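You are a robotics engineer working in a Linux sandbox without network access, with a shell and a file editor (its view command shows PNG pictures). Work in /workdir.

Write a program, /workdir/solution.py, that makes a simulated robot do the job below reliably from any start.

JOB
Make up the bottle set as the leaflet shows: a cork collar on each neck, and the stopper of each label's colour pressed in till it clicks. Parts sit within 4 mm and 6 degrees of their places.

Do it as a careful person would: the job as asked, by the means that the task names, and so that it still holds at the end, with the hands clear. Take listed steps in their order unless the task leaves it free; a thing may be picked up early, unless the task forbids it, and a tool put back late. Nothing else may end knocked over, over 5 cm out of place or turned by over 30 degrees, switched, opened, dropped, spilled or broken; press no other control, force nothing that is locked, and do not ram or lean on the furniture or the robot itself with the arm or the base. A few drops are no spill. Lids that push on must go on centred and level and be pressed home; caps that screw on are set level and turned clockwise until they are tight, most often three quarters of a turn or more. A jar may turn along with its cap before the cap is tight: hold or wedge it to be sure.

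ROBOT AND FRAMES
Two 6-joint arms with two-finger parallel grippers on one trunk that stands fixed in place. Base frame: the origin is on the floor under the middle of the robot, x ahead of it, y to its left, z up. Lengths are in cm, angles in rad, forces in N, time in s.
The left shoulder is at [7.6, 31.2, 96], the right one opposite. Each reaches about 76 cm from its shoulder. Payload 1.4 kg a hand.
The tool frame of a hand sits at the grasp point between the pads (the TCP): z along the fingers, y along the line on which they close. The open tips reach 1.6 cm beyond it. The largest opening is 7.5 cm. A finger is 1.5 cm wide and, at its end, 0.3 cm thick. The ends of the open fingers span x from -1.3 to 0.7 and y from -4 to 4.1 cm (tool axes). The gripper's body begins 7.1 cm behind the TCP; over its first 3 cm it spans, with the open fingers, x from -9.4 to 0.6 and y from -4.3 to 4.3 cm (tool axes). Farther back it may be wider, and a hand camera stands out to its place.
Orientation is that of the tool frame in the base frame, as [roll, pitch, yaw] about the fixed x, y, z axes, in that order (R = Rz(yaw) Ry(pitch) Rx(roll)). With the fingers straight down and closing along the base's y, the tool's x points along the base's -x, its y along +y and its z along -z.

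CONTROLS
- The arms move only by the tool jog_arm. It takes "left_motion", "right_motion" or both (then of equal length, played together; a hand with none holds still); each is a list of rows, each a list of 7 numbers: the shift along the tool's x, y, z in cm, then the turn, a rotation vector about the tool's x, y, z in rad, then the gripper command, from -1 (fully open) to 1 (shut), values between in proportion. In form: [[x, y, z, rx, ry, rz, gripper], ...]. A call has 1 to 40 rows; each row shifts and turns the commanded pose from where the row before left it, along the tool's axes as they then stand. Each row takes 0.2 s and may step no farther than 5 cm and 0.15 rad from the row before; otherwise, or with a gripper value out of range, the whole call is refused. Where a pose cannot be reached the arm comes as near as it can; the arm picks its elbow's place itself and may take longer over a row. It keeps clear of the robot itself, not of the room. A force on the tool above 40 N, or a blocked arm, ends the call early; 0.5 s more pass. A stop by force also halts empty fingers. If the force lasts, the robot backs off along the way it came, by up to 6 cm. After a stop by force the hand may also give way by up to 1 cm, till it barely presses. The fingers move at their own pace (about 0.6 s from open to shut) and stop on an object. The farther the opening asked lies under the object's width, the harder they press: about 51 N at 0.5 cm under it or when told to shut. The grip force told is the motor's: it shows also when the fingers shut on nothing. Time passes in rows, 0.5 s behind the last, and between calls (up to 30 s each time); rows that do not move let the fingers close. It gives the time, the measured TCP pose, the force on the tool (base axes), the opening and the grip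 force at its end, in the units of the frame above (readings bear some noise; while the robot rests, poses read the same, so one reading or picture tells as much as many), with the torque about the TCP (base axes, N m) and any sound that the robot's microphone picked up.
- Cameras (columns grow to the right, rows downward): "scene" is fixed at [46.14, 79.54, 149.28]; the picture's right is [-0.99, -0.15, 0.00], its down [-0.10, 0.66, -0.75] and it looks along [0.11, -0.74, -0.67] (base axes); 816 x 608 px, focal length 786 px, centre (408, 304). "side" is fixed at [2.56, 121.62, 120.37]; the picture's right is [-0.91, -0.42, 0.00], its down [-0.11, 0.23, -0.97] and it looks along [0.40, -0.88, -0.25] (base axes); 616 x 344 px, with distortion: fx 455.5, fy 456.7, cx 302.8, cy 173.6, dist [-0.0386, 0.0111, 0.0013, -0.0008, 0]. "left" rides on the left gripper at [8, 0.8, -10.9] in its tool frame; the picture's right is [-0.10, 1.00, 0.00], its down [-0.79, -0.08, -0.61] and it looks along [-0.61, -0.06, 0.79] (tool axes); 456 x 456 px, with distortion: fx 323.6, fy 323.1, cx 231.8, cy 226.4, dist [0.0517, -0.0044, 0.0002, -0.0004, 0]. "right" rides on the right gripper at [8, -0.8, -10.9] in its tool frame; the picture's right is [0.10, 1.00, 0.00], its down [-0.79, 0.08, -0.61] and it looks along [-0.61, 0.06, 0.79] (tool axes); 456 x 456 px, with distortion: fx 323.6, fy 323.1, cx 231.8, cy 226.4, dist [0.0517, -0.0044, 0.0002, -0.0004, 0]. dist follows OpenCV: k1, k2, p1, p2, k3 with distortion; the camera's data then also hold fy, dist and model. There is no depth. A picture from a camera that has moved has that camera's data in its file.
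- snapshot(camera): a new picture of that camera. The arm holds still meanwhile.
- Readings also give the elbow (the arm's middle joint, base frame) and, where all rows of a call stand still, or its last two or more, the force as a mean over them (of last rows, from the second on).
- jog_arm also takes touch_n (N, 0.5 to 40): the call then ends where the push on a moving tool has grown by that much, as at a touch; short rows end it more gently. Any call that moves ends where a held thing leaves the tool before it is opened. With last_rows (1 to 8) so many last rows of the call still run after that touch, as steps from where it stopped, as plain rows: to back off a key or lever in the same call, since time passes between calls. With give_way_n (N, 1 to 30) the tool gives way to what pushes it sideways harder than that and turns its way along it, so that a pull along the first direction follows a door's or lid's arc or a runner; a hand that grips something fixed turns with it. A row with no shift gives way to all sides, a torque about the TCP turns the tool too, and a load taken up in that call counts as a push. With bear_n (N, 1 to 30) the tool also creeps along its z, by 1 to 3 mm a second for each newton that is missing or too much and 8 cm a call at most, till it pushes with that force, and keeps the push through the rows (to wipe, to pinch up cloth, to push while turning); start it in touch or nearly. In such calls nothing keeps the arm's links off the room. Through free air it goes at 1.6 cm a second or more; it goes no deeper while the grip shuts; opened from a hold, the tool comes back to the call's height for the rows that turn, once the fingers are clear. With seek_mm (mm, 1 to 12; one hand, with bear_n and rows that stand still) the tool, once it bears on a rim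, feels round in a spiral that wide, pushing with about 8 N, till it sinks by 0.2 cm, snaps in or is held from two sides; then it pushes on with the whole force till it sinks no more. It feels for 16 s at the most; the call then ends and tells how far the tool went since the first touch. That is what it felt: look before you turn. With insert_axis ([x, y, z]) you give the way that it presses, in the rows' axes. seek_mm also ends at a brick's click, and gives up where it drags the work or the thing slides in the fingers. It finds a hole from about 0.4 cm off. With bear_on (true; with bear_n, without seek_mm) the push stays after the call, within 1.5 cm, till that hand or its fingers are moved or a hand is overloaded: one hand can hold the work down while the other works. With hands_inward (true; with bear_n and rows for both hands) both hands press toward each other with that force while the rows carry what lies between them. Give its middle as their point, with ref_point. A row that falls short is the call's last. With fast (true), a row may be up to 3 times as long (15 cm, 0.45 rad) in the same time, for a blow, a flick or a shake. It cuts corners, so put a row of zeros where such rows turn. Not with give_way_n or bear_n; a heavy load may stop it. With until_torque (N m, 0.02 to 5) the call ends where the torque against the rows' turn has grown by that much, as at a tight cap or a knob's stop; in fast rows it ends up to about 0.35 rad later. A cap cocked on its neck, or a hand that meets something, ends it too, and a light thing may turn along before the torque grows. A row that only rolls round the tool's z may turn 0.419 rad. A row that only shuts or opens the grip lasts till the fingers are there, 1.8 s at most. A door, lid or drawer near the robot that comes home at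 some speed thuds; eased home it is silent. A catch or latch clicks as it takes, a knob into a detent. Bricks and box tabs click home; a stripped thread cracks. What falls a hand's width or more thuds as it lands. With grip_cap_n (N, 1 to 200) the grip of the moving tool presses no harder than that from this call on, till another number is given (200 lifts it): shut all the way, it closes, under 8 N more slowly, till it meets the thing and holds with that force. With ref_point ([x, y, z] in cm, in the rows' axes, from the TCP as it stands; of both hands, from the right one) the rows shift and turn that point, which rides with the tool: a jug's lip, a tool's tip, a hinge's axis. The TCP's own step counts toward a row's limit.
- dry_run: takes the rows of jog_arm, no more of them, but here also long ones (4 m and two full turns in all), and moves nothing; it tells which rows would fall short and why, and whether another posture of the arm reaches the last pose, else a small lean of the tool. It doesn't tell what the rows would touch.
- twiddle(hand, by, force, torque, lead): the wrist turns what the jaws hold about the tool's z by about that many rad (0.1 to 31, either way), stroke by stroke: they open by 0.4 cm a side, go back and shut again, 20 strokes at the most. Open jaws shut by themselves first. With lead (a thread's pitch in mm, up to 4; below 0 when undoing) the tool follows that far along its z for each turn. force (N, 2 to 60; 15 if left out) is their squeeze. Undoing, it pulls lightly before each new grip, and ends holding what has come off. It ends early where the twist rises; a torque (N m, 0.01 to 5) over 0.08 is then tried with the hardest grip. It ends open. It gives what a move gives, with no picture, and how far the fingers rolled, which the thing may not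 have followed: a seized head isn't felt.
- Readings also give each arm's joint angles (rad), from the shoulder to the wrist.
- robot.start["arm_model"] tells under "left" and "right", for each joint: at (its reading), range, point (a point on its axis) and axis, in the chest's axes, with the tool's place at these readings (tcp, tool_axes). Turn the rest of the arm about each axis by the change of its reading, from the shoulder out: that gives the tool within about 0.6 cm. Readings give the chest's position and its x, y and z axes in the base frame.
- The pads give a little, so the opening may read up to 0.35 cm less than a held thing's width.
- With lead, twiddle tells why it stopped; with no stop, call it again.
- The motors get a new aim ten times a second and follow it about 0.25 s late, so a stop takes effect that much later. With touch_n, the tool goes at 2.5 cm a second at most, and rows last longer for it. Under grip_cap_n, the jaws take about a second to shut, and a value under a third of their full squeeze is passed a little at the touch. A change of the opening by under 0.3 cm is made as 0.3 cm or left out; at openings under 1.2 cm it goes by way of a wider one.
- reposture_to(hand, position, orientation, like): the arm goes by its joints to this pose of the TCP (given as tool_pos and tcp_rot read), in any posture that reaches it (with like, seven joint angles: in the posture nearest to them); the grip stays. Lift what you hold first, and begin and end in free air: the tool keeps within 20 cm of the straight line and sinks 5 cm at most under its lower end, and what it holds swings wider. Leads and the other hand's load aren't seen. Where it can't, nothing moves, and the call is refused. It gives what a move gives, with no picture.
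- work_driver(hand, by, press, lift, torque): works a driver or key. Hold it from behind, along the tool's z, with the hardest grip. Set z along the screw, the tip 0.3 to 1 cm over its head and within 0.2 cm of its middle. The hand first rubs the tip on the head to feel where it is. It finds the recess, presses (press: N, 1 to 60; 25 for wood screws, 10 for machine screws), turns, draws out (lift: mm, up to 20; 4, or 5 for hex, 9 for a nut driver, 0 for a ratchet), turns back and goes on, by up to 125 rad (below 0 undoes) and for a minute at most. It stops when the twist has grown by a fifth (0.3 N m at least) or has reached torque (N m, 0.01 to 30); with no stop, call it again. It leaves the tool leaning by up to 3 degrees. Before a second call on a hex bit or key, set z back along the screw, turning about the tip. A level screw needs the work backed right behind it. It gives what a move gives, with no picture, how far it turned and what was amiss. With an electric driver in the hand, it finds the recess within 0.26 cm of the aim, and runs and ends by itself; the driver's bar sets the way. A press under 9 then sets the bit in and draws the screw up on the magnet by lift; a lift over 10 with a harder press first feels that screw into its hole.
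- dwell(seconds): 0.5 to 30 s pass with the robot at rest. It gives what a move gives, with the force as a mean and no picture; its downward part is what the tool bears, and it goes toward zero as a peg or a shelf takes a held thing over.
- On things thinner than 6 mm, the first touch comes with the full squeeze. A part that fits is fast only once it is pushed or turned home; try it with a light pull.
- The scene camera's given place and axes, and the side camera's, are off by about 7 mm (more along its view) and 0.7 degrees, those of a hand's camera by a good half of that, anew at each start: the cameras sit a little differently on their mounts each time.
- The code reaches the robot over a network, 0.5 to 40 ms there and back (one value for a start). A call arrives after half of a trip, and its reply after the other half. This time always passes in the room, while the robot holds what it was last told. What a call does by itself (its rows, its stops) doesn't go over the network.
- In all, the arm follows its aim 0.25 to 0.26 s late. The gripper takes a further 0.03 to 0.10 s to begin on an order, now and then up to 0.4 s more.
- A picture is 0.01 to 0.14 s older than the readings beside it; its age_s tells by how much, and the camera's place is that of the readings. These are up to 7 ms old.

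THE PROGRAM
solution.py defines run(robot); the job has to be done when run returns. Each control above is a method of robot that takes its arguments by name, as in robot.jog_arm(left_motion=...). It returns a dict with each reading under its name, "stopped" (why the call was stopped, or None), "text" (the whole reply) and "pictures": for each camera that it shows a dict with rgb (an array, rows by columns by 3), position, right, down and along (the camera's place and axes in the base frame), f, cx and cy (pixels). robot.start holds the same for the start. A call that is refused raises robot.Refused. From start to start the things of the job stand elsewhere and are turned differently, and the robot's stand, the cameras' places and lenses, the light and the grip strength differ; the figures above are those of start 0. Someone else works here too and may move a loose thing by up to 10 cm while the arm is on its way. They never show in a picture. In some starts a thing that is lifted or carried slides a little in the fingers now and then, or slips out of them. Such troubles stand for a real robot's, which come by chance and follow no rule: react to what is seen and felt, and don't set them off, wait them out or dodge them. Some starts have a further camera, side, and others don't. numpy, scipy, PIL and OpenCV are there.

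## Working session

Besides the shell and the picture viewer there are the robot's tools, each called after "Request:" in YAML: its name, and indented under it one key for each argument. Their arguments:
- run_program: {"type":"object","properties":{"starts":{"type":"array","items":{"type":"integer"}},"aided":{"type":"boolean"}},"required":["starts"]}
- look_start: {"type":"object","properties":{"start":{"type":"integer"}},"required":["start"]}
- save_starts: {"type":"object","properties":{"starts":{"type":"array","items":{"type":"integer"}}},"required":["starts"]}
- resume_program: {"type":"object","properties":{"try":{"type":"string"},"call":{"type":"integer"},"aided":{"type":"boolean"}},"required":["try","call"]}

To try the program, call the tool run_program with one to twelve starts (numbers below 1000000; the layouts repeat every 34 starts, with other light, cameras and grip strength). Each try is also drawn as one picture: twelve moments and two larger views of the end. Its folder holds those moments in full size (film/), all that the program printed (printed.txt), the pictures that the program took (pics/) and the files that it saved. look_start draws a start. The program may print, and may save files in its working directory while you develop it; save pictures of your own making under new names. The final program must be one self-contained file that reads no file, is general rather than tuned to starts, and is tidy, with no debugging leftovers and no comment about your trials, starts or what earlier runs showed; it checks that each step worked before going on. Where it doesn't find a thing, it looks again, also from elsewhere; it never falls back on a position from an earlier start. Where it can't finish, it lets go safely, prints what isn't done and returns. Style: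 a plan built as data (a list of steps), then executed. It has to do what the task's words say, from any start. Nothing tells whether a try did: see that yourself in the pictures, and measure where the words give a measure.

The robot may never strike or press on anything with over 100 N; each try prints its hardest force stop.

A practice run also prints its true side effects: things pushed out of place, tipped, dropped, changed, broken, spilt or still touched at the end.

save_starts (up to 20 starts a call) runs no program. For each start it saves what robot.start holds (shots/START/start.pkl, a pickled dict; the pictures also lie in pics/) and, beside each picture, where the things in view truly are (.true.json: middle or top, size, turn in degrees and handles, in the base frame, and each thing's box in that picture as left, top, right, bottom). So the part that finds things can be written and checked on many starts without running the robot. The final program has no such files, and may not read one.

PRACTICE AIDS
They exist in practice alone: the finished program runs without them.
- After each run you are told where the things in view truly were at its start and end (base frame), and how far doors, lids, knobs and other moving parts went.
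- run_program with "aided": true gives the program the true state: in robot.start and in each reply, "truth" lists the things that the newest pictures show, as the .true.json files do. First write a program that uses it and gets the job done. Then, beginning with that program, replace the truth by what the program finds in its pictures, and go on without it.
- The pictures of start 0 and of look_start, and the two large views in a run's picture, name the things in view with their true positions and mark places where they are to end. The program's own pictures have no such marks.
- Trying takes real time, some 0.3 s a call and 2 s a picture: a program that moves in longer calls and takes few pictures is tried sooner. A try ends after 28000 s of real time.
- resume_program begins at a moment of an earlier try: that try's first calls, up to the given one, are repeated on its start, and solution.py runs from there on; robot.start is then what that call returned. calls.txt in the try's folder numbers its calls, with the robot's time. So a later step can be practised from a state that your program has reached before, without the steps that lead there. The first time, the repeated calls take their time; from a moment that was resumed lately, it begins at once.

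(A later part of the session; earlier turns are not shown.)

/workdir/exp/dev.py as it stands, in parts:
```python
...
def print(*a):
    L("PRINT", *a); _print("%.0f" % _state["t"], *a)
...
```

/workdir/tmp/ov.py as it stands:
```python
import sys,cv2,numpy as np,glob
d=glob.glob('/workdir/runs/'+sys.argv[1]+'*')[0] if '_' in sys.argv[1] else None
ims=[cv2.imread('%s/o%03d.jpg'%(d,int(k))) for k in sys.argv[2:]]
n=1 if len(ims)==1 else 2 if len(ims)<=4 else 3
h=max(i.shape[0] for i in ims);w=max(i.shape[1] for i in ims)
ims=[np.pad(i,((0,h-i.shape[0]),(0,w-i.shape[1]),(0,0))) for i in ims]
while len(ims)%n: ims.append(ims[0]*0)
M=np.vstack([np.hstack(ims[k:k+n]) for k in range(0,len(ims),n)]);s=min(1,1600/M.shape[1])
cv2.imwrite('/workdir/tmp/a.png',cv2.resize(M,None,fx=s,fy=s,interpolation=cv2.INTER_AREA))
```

Request:
run_program:
  starts: [11,4]
  aided: true

```text
start 11: the program ran to its end; ended at 10 s after 4 calls; force stops 1, the hardest at 42 N; side effects: none; picture: runs/014_start11/film.png
truly, at the start (base frame, cm): bottle stand middle [43.7, 20.4, 75.5], turned -88.0 degrees; green trial bottle middle [32.2, 35.5, 79.6], turned -21.0 degrees; cork neck collar middle [32.1, 4.8, 74.6], turned -8.0 degrees; brown trial bottle middle [55.3, 34.4, 79.6], turned -48.0 degrees; cork neck collar middle [40.0, -10.9, 74.6], turned -157.0 degrees; blue trial bottle middle [38.3, 53.3, 79.6], turned -25.0 degrees; cork neck collar middle [28.8, -14.4, 74.6], turned -3.0 degrees; clear trial bottle middle [32.1, 20.9, 79.6], turned 133.0 degrees; cork neck collar middle [57.6, 13.6, 74.6], turned 34.0 degrees; red trial stopper middle [51.9, 5.8, 75.7], turned 178.0 degrees; black trial stopper middle [54.9, 20.6, 75.7], turned 150.0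 degrees; white trial stopper middle [27.5, 28.2, 75.7], turned 171.0 degrees; yellow trial stopper middle [53.4, -13.7, 75.7], turned 103.0 degrees; stopper holder middle [40.0, -3.5, 75.2], turned -90.0 degrees
truly, at the end (base frame, cm): bottle stand middle [43.7, 20.4, 75.5], turned -88.0 degrees; green trial bottle middle [32.2, 35.5, 79.6], turned -21.0 degrees; cork neck collar middle [32.1, 4.8, 74.6], turned -8.0 degrees; brown trial bottle middle [55.3, 34.4, 79.6], turned -48.0 degrees; cork neck collar middle [40.0, -10.9, 74.6], turned -157.0 degrees; blue trial bottle middle [38.3, 53.3, 79.6], turned -25.0 degrees; cork neck collar middle [28.8, -14.4, 74.6], turned -3.0 degrees; clear trial bottle middle [32.1, 20.9, 79.6], turned 133.0 degrees; cork neck collar middle [57.6, 13.6, 74.6], turned 34.0 degrees; red trial stopper middle [51.9, 5.8, 75.7], turned 178.0 degrees; black trial stopper middle [54.9, 20.6, 75.7], turned 150.0 degrees; white trial stopper middle [27.5, 28.2, 75.7], turned 171.0 degrees; yellow trial stopper middle [53.4, -13.7, 75.7], turned 103.0 degrees
10 stopped: the right arm stopped: stopped in row 18 (right hand): the force on the tool passed its limit at 42 N (the readings are from after the stop); the commanded pose is now the measured one
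10 not done: the whole job
end t=10 looks=0 cpu=1

start 4: the program ran to its end; ended at 717 s after 471 calls; force stops 0; side effects: none; picture: runs/014_start4/film.png
truly, at the start (base frame, cm): bottle stand middle [40.1, -6.3, 75.5], turned 3.0 degrees; green trial bottle middle [41.3, 42.5, 79.6], turned 167.0 degrees; cork neck collar middle [27.1, -31.3, 74.6], turned -57.0 degrees; brown trial bottle middle [25.4, 21.5, 79.6], turned 28.0 degrees; cork neck collar middle [31.9, -15.7, 74.6], turned 123.0 degrees; blue trial bottle middle [47.0, 2.7, 79.6], turned -21.0 degrees; cork neck collar middle [39.8, -16.4, 74.6], turned 151.0 degrees; clear trial bottle middle [43.3, 30.4, 79.6], turned 153.0 degrees; cork neck collar middle [40.0, -33.3, 74.6], turned 116.0 degrees; red trial stopper middle [37.4, 6.7, 75.7], turned 99.0 degrees; black trial stopper middle [51.4, -40.5, 75.7], turned 41.0 degrees; white trial stopper middle [28.1, -44.7, 75.7], turned 22.0 degrees; yellow trial stopper middle [64.7, -27.8, 75.7], turned 177.0 degrees; stopper holder middle [40.0, -23.5, 75.2], turned -90.0 degrees; leaflet middle [68.8, 6.4, 87.3], turned -92.0 degrees
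truly, at the end (base frame, cm): bottle stand middle [40.0, -6.4, 75.5], turned 3.0 degrees; green trial bottle middle [28.5, -6.9, 80.4], turned 58.0 degrees; cork neck collar middle [36.2, -6.6, 83.2], turned 36.0 degrees; brown trial bottle middle [36.1, -6.6, 80.4], turned -35.0 degrees; cork neck collar middle [51.4, -5.7, 83.2], turned 56.0 degrees; blue trial bottle middle [43.7, -6.2, 80.4], turned -18.0 degrees; cork neck collar middle [43.6, -6.1, 83.2], turned 101.0 degrees; clear trial bottle middle [51.4, -5.8, 80.4], turned 116.0 degrees; cork neck collar middle [28.5, -6.9, 83.2], turned 170.0 degrees; red trial stopper middle [28.5, -6.9, 85.8], turned 80.0 degrees; black trial stopper middle [36.1, -6.6, 85.8], turned 94.0 degrees; white trial stopper middle [43.7, -6.2, 85.8], turned 114.0 degrees; yellow trial stopper middle [51.4, -5.8, 85.8], turned -157.0 degrees
111 stand the brown bottle in its hole: the left arm stopped: it fell short
119 stand the brown bottle in its hole: the left arm stopped: it fell short
488 press the red stopper into the green bottle: the green bottle is not to be seen
503 press the red stopper into the green bottle: the green bottle is not to be seen
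519 press the red stopper into the green bottle: the green bottle is not to be seen
534 press the red stopper into the green bottle: the green bottle is not to be seen
550 press the red stopper into the green bottle: the green bottle is not to be seen
566 press the red stopper into the green bottle: the green bottle is not to be seen
581 press the red stopper into the green bottle: the green bottle is not to be seen
630 press the red stopper into the green bottle: the green bottle is not to be seen
646 press the red stopper into the green bottle: the green bottle is not to be seen
661 press the red stopper into the green bottle: the green bottle is not to be seen
end t=717 looks=109 cpu=81
```

View /workdir/runs/014_start11/film.png

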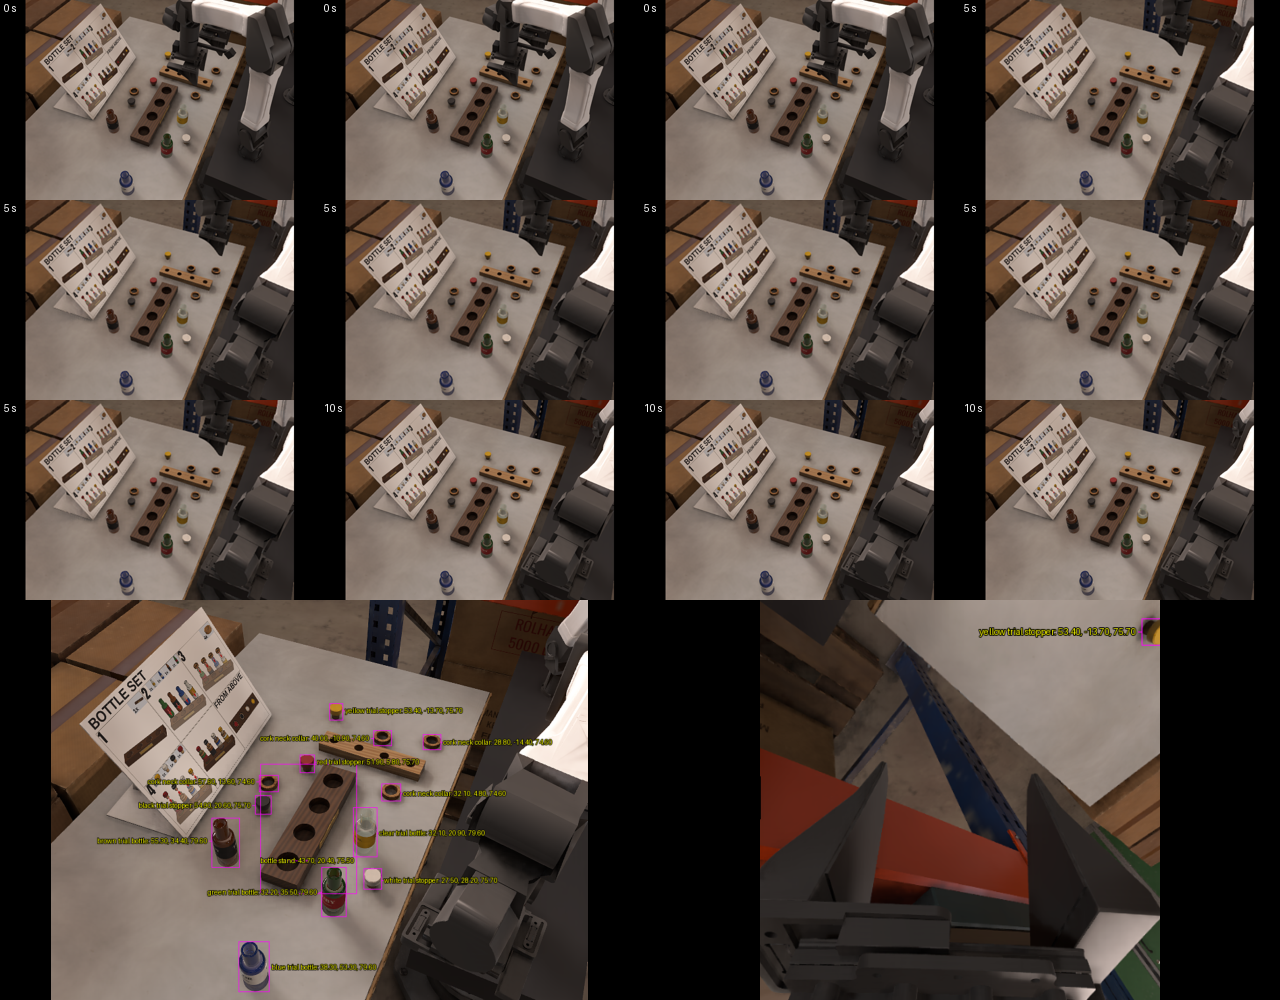

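```bash
cd /workdir; cat runs/014_start11/log.txt | cut -c1-250; ls runs/014_start11/film; python3 - <<'E'
import pickle,numpy as np
for i in range(40):
    s=pickle.load(open(f'shots/{i}/start.pkl','rb'));print(i,s['left_tool_pos'],s['right_tool_pos'],end=' |' if i%2==0 else '\n')
E
```

```text
   9.8     right [] stopped in row 18 (right hand): the force on the tool passed its limit at 42 N (the readings are from after the stop); the commanded pose is now the measured one
   9.8 PRINT stopped: the right arm stopped: stopped in row 18 (right hand): the force on the tool passed its limit at 42 N (the readings are from after the stop); the commanded pose is now the measured one
   9.8 PRINT not done: the whole job
   9.8 END [('left', array([0., 0., 0., 0., 0., 0.]), array([[ -9.46, -15.71, -15.  , -18.  , -11.  , -13.21],
       [  6.  ,  15.  ,  16.  ,  16.05,   5.79,   9.  ]])), ('right', array([0., 0., 0., 0., 0., 0.]), array([[ -6., -15., -15., -18., -11.,  -9.],
       [  6.,  15.,  15.,  18.,  11.,   9.]]))]
00_0s.png
01_0s.png
02_0s.png
03_5s.png
04_5s.png
05_5s.png
06_5s.png
07_5s.png
08_5s.png
09_10s.png
10_10s.png
11_10s.png
0 [25.28, 47.62, 99.55] [27.43, -44.81, 99.84] |1 [29.93, 39.8, 96.27] [29.81, -25.82, 96.34]
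2 [31.66, 11.36, 96.39] [34.35, -19.31, 96.41] |3 [31.73, 23.75, 96.39] [28.72, -42.81, 99.58]
4 [31.62, 11.56, 96.38] [30.12, -13.96, 101.15] |5 [33.92, 20.52, 96.4] [27.88, -43.21, 96.18]
6 [33.06, 38.05, 96.31] [26.87, -2.35, 96.4] |7 [26.68, 45.59, 96.22] [29.92, -14.65, 96.37]
8 [35.0, 18.72, 96.4] [30.23, -13.91, 96.29] |9 [35.12, 18.16, 96.37] [28.22, -43.31, 96.11]
10 [34.64, 19.04, 96.44] [28.87, -42.08, 96.15] |11 [29.22, 16.14, 98.39] [26.65, -5.72, 96.32]
12 [28.33, 42.73, 96.22] [32.46, -22.36, 96.37] |13 [30.99, 11.8, 96.48] [30.19, -13.97, 99.87]
14 [33.83, 20.5, 96.42] [30.58, -30.25, 96.08] |15 [30.67, 24.81, 99.98] [29.57, -40.68, 96.0]
16 [29.86, 14.98, 96.3] [30.61, -12.87, 96.36] |17 [29.36, 26.46, 96.33] [29.19, -41.18, 96.15]
18 [31.34, 10.71, 96.42] [35.06, -17.79, 96.41] |19 [27.2, 44.51, 96.04] [29.01, -16.47, 102.6]
20 [33.48, 26.5, 96.37] [26.86, -3.44, 96.53] |21 [30.25, 14.22, 96.44] [30.94, -13.17, 96.69]
22 [26.38, 6.25, 96.61] [29.77, -15.04, 96.46] |23 [27.1, 44.43, 95.98] [29.71, -14.94, 96.47]
24 [33.98, 20.27, 96.28] [26.82, -5.71, 98.43] |25 [29.05, 16.1, 98.75] [32.23, -8.37, 96.45]
26 [29.01, 17.01, 100.77] [26.84, -5.64, 96.33] |27 [30.66, 13.83, 96.3] [35.09, -17.96, 96.31]
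28 [30.41, 38.5, 96.32] [29.56, -26.01, 96.37] |29 [31.23, 11.57, 96.43] [30.71, -12.45, 96.45]
30 [27.1, 3.69, 96.54] [30.34, -25.19, 99.93] |31 [26.74, 45.12, 96.27] [25.61, -47.19, 96.28]
32 [31.45, 24.02, 100.71] [30.28, -38.74, 96.21] |33 [33.34, 21.0, 96.22] [26.78, -5.94, 96.29]
34 [25.06, 47.56, 96.06] [30.32, -14.29, 102.05] |35 [29.97, 39.78, 96.22] [31.95, -23.12, 96.4]
36 [30.19, 14.34, 96.38] [31.09, -11.64, 96.44] |37 [31.67, 23.89, 101.19] [28.5, -42.82, 96.25]
38 [32.28, 8.74, 96.43] [32.09, -22.77, 96.37] |39 [36.76, 22.7, 96.39] [27.93, -43.23, 98.78]
```

```bash
cd /workdir; head -75 runs/014_start4/log.txt | cut -c1-220
```

```text
  10.4 look 1 scene  NEW stand[40.58 -6.55 75.5 ] holder[ 40.49 -23.75  75.2 ] leaflet[59.64  6.42 87.28] greenB[41.85 42.34 79.6 ] brownB[25.9  21.32 79.6 ] blueB[47.49  2.51 79.6 ] clearB[43.85 30.19 79.6 ] redS[37.85 
  24.4 look 2 left stand:0.93 holder:0.95 blueB:0.83 redS:0.75 whiteS:0.73 yellowS:0.67 C0:0.77 C1:0.80 C2:0.85 C3:0.76 
  28.8 look 3 left greenB:0.88 clearB:0.74 
  37.4 look 4 right stand:0.84 holder:0.86 greenB:0.82 brownB:0.88 blueB:0.78 clearB:0.64 redS:0.72 yellowS:0.82 C1:0.62 C2:0.81 
  40.9 look 5 right holder:0.94 blackS:0.81 yellowS:0.64 C2:0.79 C3:0.82 
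  44.7 look 6 scene stand:0.96 holder:0.92 greenB:0.90 brownB:0.88 blueB:0.84 clearB:0.78 redS:0.73 blackS:0.82 whiteS:0.74 yellowS:0.61 C0:0.84 C1:0.83 C2:0.78 C3:0.80 
  44.7 SURVEY plate 1.16 stand yaw 3 stand[40.09 -6.35]*4 holder[ 40.   -23.55]*4 leaflet[59.18  6.62]*1 greenB[41.39 42.55]*4 brownB[25.42 21.53]*2 blueB[47.02  2.71]*4 clearB[43.39 30.39]*3 redS[37.39  6.67]*4 blackS[ 
  44.7 VISIT stand the clear bottle in its hole left take pitch 30 cost 0.0 open 6.4 at [43.39 30.39 74.  ] q [-0.03  0.36  2.23  0.06  1.54  0.08] cpu 14
  49.8 look 7 left greenB:0.87 clearB:0.75 
  52.8      glide err [-0.13 -0.31  0.13] 0.2deg F [0.7 1.1 3. ]
  52.8 look 8 left clearB:0.76 
  54.3      glide err [-0.05 -0.07 -0.08] 0.1deg F [ 0.1 -0.4  2.8]
  55.6      set_opening off  F [-1.2 -0.8  4. ] c-q [ -6  14  13 -18   7  -9] arg 0 w 4.11
  58.4      glide err [-0.12 -0.05 -0.32] 0.3deg F [ 0.  -1.9 -5.5]
  58.4 look 9 left clearB:0.67 greenB:0.86 
  58.4      hold [-0.08 -0.    0.75] pitch 29.2 w 4.11
  58.4 VISIT stand the clear bottle in its hole left held pitch 29 cost 0.0 open 6.4 at [51.47 -5.75 74.8 ] q [0.65 1.06 0.96 0.63 1.55 0.11] cpu 15
  61.7 look 10 left clearB:0.79 holder:0.97 blackS:0.85 yellowS:0.75 C2:0.75 
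  61.7      hold [-0.08 -0.01  0.79] pitch 29.6 w 4.11
  64.3      glide err [-0.08  0.05  0.05] 0.2deg F [ 1.8 -2.1  1.4] off [-0.06  0.06  3.05]
  64.3 look 11 left clearB:0.86 blackS:0.74 
  64.3      hold [-0.09 -0.01  0.79] pitch 29.7 w 4.11
  66.2      line_up off [ 0.3  -0.26  3.19] F [ 0.8  0.8 -0.8] c-q [ -4   0 -14  13  -2  -1] w 4.11
  66.2       miss [ 0.04 -0.03]
  68.1      sink off [-0.2  0.1  1.3] F [-6.7  4.8 -1.2] c-q [ -5  18  -5 -10  -2   0] w 4.11
  69.7      glide err [ 0.04 -0.01  0.34] 0.4deg F [-0.7 -0.9  1.8] off [0.02 0.01 0.24]
  71.0      press off [0.01 0.09 0.03] F [0.6 0.4 4.6] c-q [-6 33 14 -7 -6 -6] arg 4 w 4.11
  72.1      ease off [0.06 0.1  0.06] F [-8.1  5.4  0. ] c-q [-2  4  2 -8  0  0] w 4.11
  73.5      set_opening off  F [-7.5  6.4  0.7] c-q [-2  4  3 -8 -3  1] arg 6.4 w 6.41
  75.8      glide err [ 0.47  0.16 -0.67] 0.6deg F [ 6.7 -5.   1. ]
  75.8 look 12 left holder:0.96 clearB:0.70 blackS:0.82 yellowS:0.67 C2:0.79 
  75.8 VISIT stand the blue bottle in its hole left take pitch 20 cost 0.0 open 6.4 at [47.02  2.71 74.  ] q [0.57 0.84 1.35 0.63 1.56 0.15] cpu 16
  78.1 look 13 left stand:0.92 holder:0.97 blueB:0.83 clearB:0.77 blackS:0.82 C2:0.82 
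  80.8      glide err [-0.07  0.29 -0.07] 0.6deg F [-1.9 -0.5  2.1]
  80.8 look 14 left blueB:0.83 
  82.2      glide err [ 0.09  0.14 -0.12] 0.4deg F [-7.9  4.3  1.2]
  84.1      set_opening off  F [-7.6  5.   0.7] c-q [  3  20 -19 -11  -8  -9] arg 0 w 4.06
  86.4      glide err [-0.03 -0.05 -0.17] 0.6deg F [-0.1  1.1 -4.6]
  86.4 look 15 left blueB:0.82 stand:0.98 holder:0.98 blackS:0.80 C2:0.80 
  86.4      hold [ 0.12 -0.01  0.67] pitch 19.6 w 4.06
  86.4 VISIT stand the blue bottle in its hole left held pitch 20 cost 0.0 open 6.4 at [43.83 -6.24 74.8 ] q [0.75 0.99 1.05 0.8  1.64 0.37] cpu 17
  88.7 look 16 left blueB:0.87 holder:0.92 clearB:0.68 blackS:0.88 C2:0.70 C3:0.86 
  88.7      hold [ 0.12 -0.    0.65] pitch 19.5 w 4.06
  91.2      glide err [ 0.04 -0.11 -0.14] 0.4deg F [ 0.5 -1.8  1. ] off [ 0.06 -0.1   2.86]
  91.2 look 17 left blueB:0.92 stand:0.92 holder:0.93 blackS:0.83 C2:0.84 
  91.2      hold [ 0.13 -0.01  0.66] pitch 19.7 w 4.06
  94.6      line_up off [ 0.22 -0.21  2.8 ] F [-3.3  2.8 -1.3] c-q [-5 -8 -5  6  1  0] w 4.06
  94.6       miss [ 0.05 -0.02]
  96.5      sink off [-0.13  0.2   1.26] F [-7.1  5.3 -0.5] c-q [ -4  23 -12   0   1   1] w 4.06
  98.1      glide err [-0.01  0.07  0.23] 0.5deg F [ 6.8 -7.7  1. ] off [-0.05  0.11  0.13]
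  99.4      press off [-0.03  0.14  0.15] F [ 1.1 -1.2  1.7] c-q [ -5   6  19 -16  -3  -5] arg 4 w 4.06
 100.6      ease off [-0.03  0.2   0.11] F [-3.3  2.5 -0.6] c-q [-2  1 -3 -4  1  0] w 4.06
 101.9      set_opening off  F [-4.   2.7 -0.2] c-q [-2  0 -2 -5  1  0] arg 6.4 w 6.36
 104.3      glide err [ 0.41  0.17 -0.01] 0.4deg F [-0.4  1.  -2.7]
 104.3 look 18 left holder:0.95 blueB:0.76 clearB:0.71 blackS:0.88 yellowS:0.69 C2:0.73 C3:0.86 
 104.3 VISIT stand the brown bottle in its hole left take pitch 15 cost 0.0 open 6.4 at [25.43 21.5  74.  ] q [ 0.38 -0.02  2.61  0.31  1.56  0.13] cpu 19
 108.7 look 19 left stand:0.98 holder:0.97 brownB:0.89 redS:0.82 blackS:0.81 C1:0.78 C2:0.82 
 110.7 PRINT stand the brown bottle in its hole: the left arm stopped: it fell short
 111.9      set_opening off  F [-1.1 -1.   1.9] c-q [ 0 -1  0 22  1  1] arg 6.4 w 6.36
 113.8      glide err [ 0.42 -0.02 -0.24] 1.8deg F [ 0.1 -0.5 -2.7]
 114.9      set_opening off  F [0.1 0.3 0.9] c-q [-1 -1 -1  6  5  8] arg 7.5 w 7.5
 114.9 VISIT stand the brown bottle in its hole left take pitch 15 cost 0.0 open 6.4 at [25.44 21.5  74.  ] q [ 0.38 -0.02  2.61  0.31  1.56  0.13] cpu 20
 117.0 look 20 left stand:0.97 holder:0.97 brownB:0.90 redS:0.77 blackS:0.80 C1:0.75 C2:0.80 
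 119.2 PRINT stand the brown bottle in its hole: the left arm stopped: it fell short
 120.4      set_opening off  F [-1.2 -1.8  3.3] c-q [ 0 -2  0  7  1  3] arg 6.4 w 6.36
 122.3      glide err [ 0.1   0.07 -0.21] 1.1deg F [-0.1  0.2 -3.3]
 123.5      set_opening off  F [ 0.6 -1.1  0.8] c-q [-2  0 -2  6  5  8] arg 7.5 w 7.5
 123.5 VISIT stand the brown bottle in its hole left take pitch 15 cost 0.0 open 6.4 at [25.44 21.49 74.  ] q [ 0.37 -0.01  2.61  0.33  1.47 -0.21] cpu 20
 126.3 look 21 left stand:0.93 brownB:0.90 blueB:0.88 clearB:0.83 redS:0.88 whiteS:0.73 C0:0.85 C1:0.71 
 129.8      glide err [-0.21  0.27 -0.11] 0.5deg F [1.7 1.1 2.4]
 129.8 look 22 left brownB:0.83 redS:0.84 
 131.3      glide err [-0.18  0.16 -0.06] 0.3deg F [0.4 1.7 3.5]
 132.4      glide err [ 0.13 -0.05  0.05] 0.3deg F [-4.2  0.9  0.6]
 133.7      set_opening off  F [-2.   1.8  0.6] c-q [  7  18 -18 -16  -9   8] arg 0 w 4.08
 136.7      glide err [ 0.   -0.14  0.23] 0.8deg F [-0.2 -1.1 -5. ]
```

```bash
cd /workdir; awk '$1>170 && $1<505' runs/014_start4/log.txt | grep -v -E "set_opening|ease off|line_up|hold \[" | cut -c1-170 | sed 's/  */ /g'
```

```text
 171.1 glide err [-0.01 0.07 -0.15] 0.2deg F [ 0. 0.2 -4.5]
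 171.1 look 29 left greenB:0.94 
 171.1 VISIT stand the green bottle in its hole left held pitch 15 cost 0.1 open 6.4 at [28.62 -6.98 74.8 ] q [ 1. 0.69 1.58 0.67 1.42 -0.4 ] cpu 24
 176.0 look 30 left greenB:0.87 holder:0.97 brownB:0.85 blueB:0.84 blackS:0.78 C2:0.76 
 178.6 glide err [-0.05 -0.03 0.17] 0.5deg F [1.8 0.5 1.6] off [-0.06 -0.06 3.17]
 178.6 look 31 left greenB:0.88 brownB:0.80! C2:0.74 
 182.0 miss [0.03 0.11]
 184.0 sink off [-0.1 0.14 1.09] F [-2.4 2.8 0.8] c-q [ 2 23 -13 14 0 -1] w 4.11
 185.3 glide err [-0.07 0.06 0.25] 0.6deg F [ 2.1 -2.8 6.4] off [-0.1 0.12 0.15]
 186.7 press off [-0.15 0.11 0.14] F [ 0.8 -0.4 6.6] c-q [ 2 27 18 -20 7 1] arg 4 w 4.11
 191.5 glide err [ 0. -0.1 -0.2] 0.3deg F [-0.7 -0.5 -3.1]
 191.5 look 32 left holder:0.98 greenB:0.80 brownB:0.83 blueB:0.81 whiteS:0.76 C0:0.85 C1:0.83 C2:0.77 C3:0.75 
 203.7 look 33 right stand:0.73 holder:0.91 greenB:0.73 brownB:0.66 blueB:0.70 clearB:0.62 redS:0.66 yellowS:0.75 C1:0.74 C2:0.79 C3:0.75 
 203.7 VISIT put a collar on the clear bottle right take pitch 20 cost 0.3 open 6.3 at [ 31.85 -15.76 74. ] q [ 0.41 0.42 2.3 0.31 1.19 -1.12] cpu 28
 208.9 look 34 right stand:0.83 greenB:0.85 brownB:0.77 blueB:0.87 clearB:0.71 C1:0.79 C2:0.71 
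 212.1 glide err [-0.03 -0.2 0.06] 0.3deg F [ 0.9 -0.7 2.8]
 212.1 look 35 right C1:0.78 C2:0.82 
 214.3 glide err [0.02 0.01 0.05] 0.3deg F [ 0.9 -1.3 2.6]
 218.6 glide err [-0.03 -0. -0.19] 0.7deg F [-1. 1.6 -3.7]
 218.6 look 36 right C1:0.68 stand:0.84 blueB:0.84 C2:0.72 
 218.6 VISIT put a collar on the clear bottle right held pitch 20 cost 0.6 open 6.3 at [51.27 -5.98 82.62] q [0.46 0.91 1.06 0.87 1.53 0.08] cpu 30
 222.6 look 37 right C1:0.64 clearB:0.72 
 224.3 glide err [0.01 0.09 0.4 ] 0.3deg F [6.1 2.8 2.1] off [0.03 0.1 4.6 ]
 224.3 look 38 right C1:0.63 clearB:0.74 
 227.7 miss [0.03 0.05]
 229.7 sink off [-0.08 0.05 2.78] F [ 0.3 -1.9 1.8] c-q [ 3 32 -7 2 -2 0] w 3.98
 231.4 glide err [ 0.16 0.1 -0.06] 0.4deg F [8.2 3.7 3.5] off [ 0.17 0.09 -0.16]
 232.7 press off [ 0.2 0.09 -0.18] F [4.8 2.3 4.6] c-q [ 4 18 20 -1 8 -1] arg 4 w 3.98
 237.0 glide err [ 0.02 -0.01 -0.68] 0.3deg F [ 0.5 0.7 -2. ]
 237.0 look 39 right clearB:0.65 C1:0.79 
 237.0 VISIT put a collar on the blue bottle right take pitch 20 cost 0.2 open 6.3 at [ 39.76 -16.47 74. ] q [ 0.31 0.58 2.02 0.35 1.24 -0.87] cpu 34
 243.5 look 40 right stand:0.83 holder:0.97 greenB:0.85 brownB:0.74 blueB:0.84 clearB:0.61 C2:0.74 
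 246.3 glide err [-0.03 -0.08 -0.11] 0.3deg F [ 1.3 -0.9 2.4]
 246.3 look 41 right C2:0.74 
 248.1 glide err [0.39 0.16 0.17] 0.6deg F [-5.5 -1.4 2. ]
 249.2 glide err [-0.24 -0.14 -0.12] 0.7deg F [-1.1 0.1 3.3]
 250.4 glide err [0.45 0.14 0.17] 0.8deg F [-1.9 -0.4 -2.1]
 254.3 glide err [-0. 0.03 0.16] 0.4deg F [-1. 0.7 -2.1]
 254.3 look 42 right C2:0.73 stand:0.81 holder:0.96 greenB:0.86 blueB:0.82 
 254.3 VISIT put a collar on the blue bottle right held pitch 20 cost 0.6 open 6.3 at [43.74 -6.2 82.61] q [0.54 0.63 1.53 0.67 1.56 0.15] cpu 36
 257.9 look 43 right C2:0.74 blueB:0.73 redS:0.69 
 259.6 glide err [-0.01 0.08 0.03] 0.3deg F [ 1.2 -0.4 3.4] off [0. 0.08 4.23]
 259.6 look 44 right C2:0.67 blueB:0.81 clearB:0.74 
 266.1 miss [ 0.03 -0.02]
 268.1 sink off [-0.19 -0.09 2.37] F [-0.8 0.2 1.4] c-q [ 2 23 -5 5 0 -1] w 3.88
 269.8 glide err [-0.07 0.08 0.11] 0.1deg F [ 0.4 -0.5 2.7] off [-0.07 0.08 0.01]
 271.2 press off [-0.05 0.13 -0.14] F [2.4 0.3 5.4] c-q [ 2 29 15 5 7 -9] arg 4 w 3.88
 275.4 glide err [-0.22 -0.03 -0.46] 0.8deg F [-0.7 -1.5 -3.7]
 275.4 look 45 right blueB:0.78 clearB:0.70 redS:0.72 C1:0.64 C2:0.77 
 275.4 VISIT put a collar on the brown bottle right take pitch 10 cost 0.1 open 6.3 at [ 26.98 -31.37 74. ] q [-0.14 0.25 2.57 0.25 1.65 0.91] cpu 40
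 282.8 look 46 right holder:0.86 whiteS:0.54 C0:0.76 C3:0.82 
 286.1 glide err [-0.15 0.15 -0.1 ] 0.4deg F [0.9 1.8 2.6]
 286.1 look 47 right C0:0.76 
 287.4 glide err [-0.19 0.17 -0.13] 0.4deg F [0. 1.6 2.8]
 288.6 glide err [0.33 0.04 0.09] 0.2deg F [ 0.9 2.3 -3.6]
 289.7 glide err [-0.13 0.02 -0.03] 0.1deg F [ 3.2 1.8 -2. ]
 294.0 glide err [-0.05 -0.05 0.11] 0.5deg F [ 0.1 -1.8 -3.6]
 294.0 look 48 right C0:0.80 holder:0.89 blackS:0.78 C3:0.82 
 294.0 VISIT put a collar on the brown bottle right held pitch 9 cost 0.5 open 6.3 at [36.18 -6.69 82.61] q [0.62 0.56 1.65 0.82 1.52 0.06] cpu 41
 298.8 look 49 right C0:0.80 stand:0.85 brownB:0.68 redS:0.73 
 300.6 glide err [0.26 0.1 0.03] 0.2deg F [0.9 0.1 2.8] off [0.27 0.09 4.23]
 300.6 look 50 right C0:0.77 stand:0.83 brownB:0.71 redS:0.74 
 307.2 miss [ 0.04 -0.03]
 309.1 sink off [-0.24 -0.18 2.21] F [-4.2 -2.8 0.1] c-q [ 2 14 -3 0 0 -3] w 3.98
 311.1 glide err [ 0.09 0.07 -0.01] 0.2deg F [5.6 2.6 2.8] off [ 0.08 0.07 -0.11]
 312.4 press off [ 0.06 0.07 -0.1 ] F [ 0.4 -0.1 4.2] c-q [ 3 10 21 -11 10 3] arg 4 w 3.98
 316.7 glide err [-0.14 -0.05 -0.49] 0.6deg F [-1.5 -0.6 -2.9]
 316.7 look 51 right stand:0.86 brownB:0.74 blueB:0.77 redS:0.71 C0:0.81 C2:0.81 
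 316.7 VISIT put a collar on the green bottle right take pitch 15 cost 0.0 open 6.3 at [ 39.8 -33.35 74. ] q [-0.12 0.55 2.09 0.28 1.53 0.06] cpu 46
 323.1 look 52 right holder:0.95 blackS:0.65 yellowS:0.75 C3:0.70 
 325.7 glide err [ 0.05 -0.12 0.22] 0.2deg F [-0.1 0.7 2.1]
 325.7 look 53 right C3:0.68 
 327.1 glide err [-0.02 -0.07 -0. ] 0.1deg F [ 0.5 -0.6 2.7]
 331.0 glide err [-0.01 0.04 -0.18] 0.3deg F [-1.4 -0.8 -2.8]
 331.0 look 54 right C3:0.81 holder:0.95 
 331.0 VISIT put a collar on the green bottle right held pitch 14 cost 0.5 open 6.3 at [28.48 -6.93 82.61] q [0.76 0.27 2.06 0.59 1.51 0.02] cpu 47
 334.3 look 55 right C3:0.77 stand:0.76 greenB:0.68 brownB:0.75 blueB:0.76 clearB:0.74 C0:0.79 C1:0.73 C2:0.83 
 336.0 glide err [-0.02 0.11 -0.11] 0.2deg F [ 0.2 -0.4 1.6] off [-0.01 0.1 4.09]
 336.0 look 56 right C3:0.78 stand:0.73 greenB:0.74 brownB:0.73 blueB:0.75 clearB:0.67 C0:0.83 C2:0.80 
 338.0 miss [-0.01 0.05]
 340.0 sink off [-0.27 -0.1 2.3 ] F [-1.9 -1.2 1.2] c-q [-1 16 -3 0 -3 -4] w 3.94
 341.9 glide err [0.06 0.19 0.03] 0.2deg F [1.1 1. 5.6] off [ 0.06 0.18 -0.07]
 343.2 press off [ 0.1 0.14 -0.08] F [2. 1.1 6.9] c-q [-3 16 22 -9 -2 3] arg 4 w 3.94
 347.5 glide err [ 0.04 0.01 -0.11] 0.1deg F [-1.2 0.3 -3.3]
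 347.5 look 57 right stand:0.77 greenB:0.79 brownB:0.82 redS:0.75 C0:0.74 C3:0.88 
 350.2 look 58 right stand:0.76 holder:0.91 greenB:0.70 brownB:0.65 blueB:0.72 clearB:0.63 redS:0.71 yellowS:0.72 C0:0.85 C1:0.73 C2:0.82 C3:0.83 
 350.2 VISIT press the yellow stopper into the clear bottle right take pitch 30 cost 0.2 open 5.3 at [ 64.59 -27.91 74. ] q [0.02 1.18 0.87 0.61 1.53 0.02] cpu 49
 354.2 look 59 right yellowS:0.80 
 356.9 glide err [-0.4 -0.04 -0.18] 0.4deg F [-1. 0.9 2.3]
 356.9 look 60 right yellowS:0.78 
 358.3 glide err [0.05 0.05 0.29] 0.3deg F [-13.1 0.8 1. ]
 359.5 glide err [0.15 0.02 0.31] 0.3deg F [-13.5 0.4 1. ]
 360.6 glide err [-0.22 -0.01 -0.18] 0.4deg F [2. 0.9 1.9]
 364.5 glide err [-0.13 -0.21 -0.88] 1.0deg F [ 8.6 -1.4 1.2]
 364.5 look 61 right yellowS:0.83 
 364.5 VISIT press the yellow stopper into the clear bottle right held pitch 30 cost 0.1 open 5.3 at [51.22 -5.99 84.14] q [0.47 0.68 1.37 0.6 1.55 0.08] cpu 50
 367.1 look 62 right yellowS:0.74 clearB:0.66 C1:0.77 
 368.9 glide err [-0.25 0.07 -0.11] 0.4deg F [0.5 0.1 3. ] off [-0.25 0.07 2.58]
 368.9 look 63 right yellowS:0.81 clearB:0.71 C1:0.84 
 375.4 miss [-0.04 0.01]
 377.4 sink off [-0.34 0.06 0.5 ] F [-6.3 -3.4 -0.1] c-q [-1 16 -6 4 -4 -3] w 3.03
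 378.9 glide err [0.07 0.11 0.2 ] 0.2deg F [7.2 3.1 1.2] off [0.08 0.11 0.1 ]
 380.3 press off [0.1 0.14 0.02] F [2.8 1.7 6. ] c-q [-5 22 30 10 -4 -5] arg 6 w 3.03
 381.6 press off [ 0.15 0.14 -0.07] F [ 2. 0.9 10.8] c-q [-5 54 43 31 -3 -7] arg 11 w 3.03
 383.0 right ['heard: snap'] None
 383.0 press off [ 0.31 0.19 -0.23] F [ 0.2 1.4 14.9] c-q [-4 81 59 55 1 -5] arg 16 w 3.03
 387.0 glide err [-0.23 -0.24 -0.44] 0.8deg F [ 4.7 1.2 -1.2]
 387.0 look 64 right clearB:0.62 yellowS:0.85 C1:0.58 
 387.0 VISIT press the white stopper into the blue bottle right take pitch 15 cost 0.0 open 5.3 at [ 27.88 -44.77 74. ] q [-0.6 0.28 2.4 0.25 1.63 0.45] cpu 52
 391.6 look 65 right blackS:0.70 whiteS:0.53 
 395.7 glide err [-0.16 0.03 -0.12] 0.4deg F [1.7 0.3 2.9]
 395.7 look 66 right whiteS:0.66 
 397.1 glide err [-0.1 0.06 -0.14] 0.5deg F [-1.1 -1.5 3.1]
 401.2 glide err [ 0.02 -0.02 0.27] 0.4deg F [-2.7 -0.9 -4. ]
 401.2 look 67 right whiteS:0.78 blackS:0.72 
 401.2 VISIT press the white stopper into the blue bottle right held pitch 14 cost 0.2 open 5.3 at [43.69 -6.18 84.12] q [ 0.53 0.68 1.32 0.93 1.51 -0.03] cpu 54
 405.7 look 68 right whiteS:0.73 blueB:0.82 clearB:0.86 redS:0.70 yellowS:0.64 C1:0.70 C2:0.82 
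 407.6 glide err [ 0.05 0.08 -0.18] 0.5deg F [1.3 0.1 2.1] off [0.03 0.06 2.52]
 407.6 look 69 right whiteS:0.71 blueB:0.79 clearB:0.78 redS:0.71 C2:0.85 
 414.4 miss [-0.02 -0.01]
 416.3 sink off [-0.16 -0.02 1.02] F [-2. -1.3 1.4] c-q [ 1 22 -3 0 -2 -2] w 3.06
 417.9 glide err [-0.07 0.04 0.16] 0.4deg F [6.6 3.2 3.4] off [-0.09 0.04 0.06]
 419.2 press off [-0.11 0.05 0.05] F [5. 2.7 9.4] c-q [ 0 23 25 -8 -3 5] arg 6 w 3.06
 420.5 right ['heard: snap'] None
 420.5 press off [-0.16 -0.05 -0.14] F [ 2.1 -0.3 11.1] c-q [ 0 50 33 -1 0 4] arg 11 w 3.06
 424.6 glide err [ 0.14 0.1 -0.27] 0.4deg F [-1.7 0.3 -4. ]
 424.6 look 70 right blueB:0.81 clearB:0.82 redS:0.70 whiteS:0.76 yellowS:0.89 C1:0.71 C2:0.79 
 424.6 VISIT press the black stopper into the brown bottle right take pitch 15 cost 0.0 open 5.3 at [ 51.26 -40.65 74. ] q [-0.25 0.89 1.36 0.66 1.54 0.11] cpu 55
 428.2 look 71 right blackS:0.59 
 431.3 glide err [ 0.04 -0.06 0.37] 0.5deg F [2. 0.4 2.7]
 431.3 look 72 right blackS:0.71 
 432.7 glide err [-0. -0.1 0.16] 0.3deg F [-1.7 2. 1.9]
 436.4 glide err [-0.03 -0.39 -0.29] 0.4deg F [-1.1 -1.2 -3.4]
 436.4 look 73 right blackS:0.73 
 436.4 VISIT press the black stopper into the brown bottle right held pitch 15 cost 0.1 open 5.3 at [36.15 -6.65 84.1 ] q [0.62 0.42 1.71 0.79 1.53 0.06] cpu 57
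 439.6 look 74 right blackS:0.75 brownB:0.76 blueB:0.85 redS:0.72 whiteS:0.73 yellowS:0.64 C0:0.79 C2:0.84 
 441.6 glide err [-0.07 0.03 -0.09] 0.2deg F [ 0.9 -0.6 2.5] off [-0.06 0.03 2.61]
 441.6 look 75 right blackS:0.73 brownB:0.69 redS:0.77 C0:0.81 C2:0.90 
 451.4 miss [-0.11 0. ]
 453.4 sink off [-0.41 -0.18 0.51] F [-3.9 -2.9 -0.5] c-q [ 1 12 -4 1 -2 1] w 2.99
 454.9 glide err [-0.09 0.06 0.2 ] 0.3deg F [5.5 3.7 1.1] off [-0.1 0.06 0.1 ]
 456.3 press off [-0.1 0.05 0.08] F [ 0.7 -0.3 5.4] c-q [ 0 12 25 -8 -2 5] arg 6 w 2.99
 457.6 press off [-0.14 0.06 0.04] F [ 2. 1.8 10.6] c-q [ 0 35 39 -4 0 5] arg 11 w 2.99
 458.9 press off [-0.07 -0.04 -0.02] F [ 2.6 2.3 15.9] c-q [ 2 56 54 -2 3 3] arg 16 w 2.99
 460.3 right ['heard: snap'] None
 460.3 press off [-0.19 0.04 -0.17] F [ 0.3 -0.7 18.5] c-q [-2 76 66 3 3 1] arg 21 w 2.99
 464.4 glide err [0.1 0.04 0.07] 0.3deg F [-1. -1.3 -3.3]
 464.4 look 76 right brownB:0.74 blueB:0.83 redS:0.74 blackS:0.66 whiteS:0.75 C0:0.78 C2:0.78 
 469.9 VISIT press the red stopper into the green bottle left take pitch 15 cost 0.0 open 5.3 at [37.35 6.64 74. ] q [0.62 0.62 1.86 0.43 1.53 0.03] cpu 59
 475.1 look 77 left stand:0.93 holder:0.96 greenB:0.77 brownB:0.80 clearB:0.82 redS:0.65 blackS:0.75 whiteS:0.70 yellowS:0.78 C0:0.79 C1:0.73 C2:0.80 C3:0.84 
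 478.7 glide err [ 0.19 -0.1 -0.16] 0.4deg F [0.4 0.6 3.3]
 478.7 look 78 left redS:0.87 
 480.7 glide err [ 0.13 -0.03 -0.03] 0.2deg F [-0.2 0.6 2.2]
 484.9 glide err [-0.19 0.05 -0.26] 0.5deg F [-0.9 -0.5 -3.6]
 484.9 look 79 left redS:0.84 stand:0.94 holder:0.96 greenB:0.78 brownB:0.81 clearB:0.79 blackS:0.86 yellowS:0.85 C0:0.84 C1:0.74 C3:0.87 
 484.9 VISIT press the red stopper into the green bottle left held pitch 15 cost 0.1 open 5.3 at [28.48 -6.92 84.11] q [1. 0.59 1.46 0.86 1.54 0.11] cpu 61
 487.6 look 80 left redS:0.86 greenB:0.85! brownB:0.85 blueB:0.83 blackS:0.73 whiteS:0.86 C0:0.77 C2:0.88 C3:0.84 
 487.6 PRINT press the red stopper into the green bottle: the green bottle is not to be seen
 496.5 look 81 scene stand:0.87 holder:0.92 greenB:0.82 brownB:0.80 blueB:0.88 clearB:0.87 blackS:0.76 whiteS:0.80 yellowS:0.74 C0:0.86 C1:0.77 C2:0.72 C3:0.77 
 496.5 VISIT press the red stopper into the green bottle left held pitch 15 cost 0.1 open 5.3 at [28.5 -6.92 84.11] q [1. 0.59 1.46 0.86 1.54 0.1 ] cpu 63
 503.3 look 82 left redS:0.85 holder:0.88 greenB:0.85! brownB:0.85 blueB:0.84 blackS:0.71 whiteS:0.85 C0:0.81 C2:0.80 C3:0.81 
 503.3 PRINT press the red stopper into the green bottle: the green bottle is not to be seen
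```

```bash
cd /workdir; python3 tmp/ov.py 014_start4 80 31 75 109
```

```text
(no output)
```

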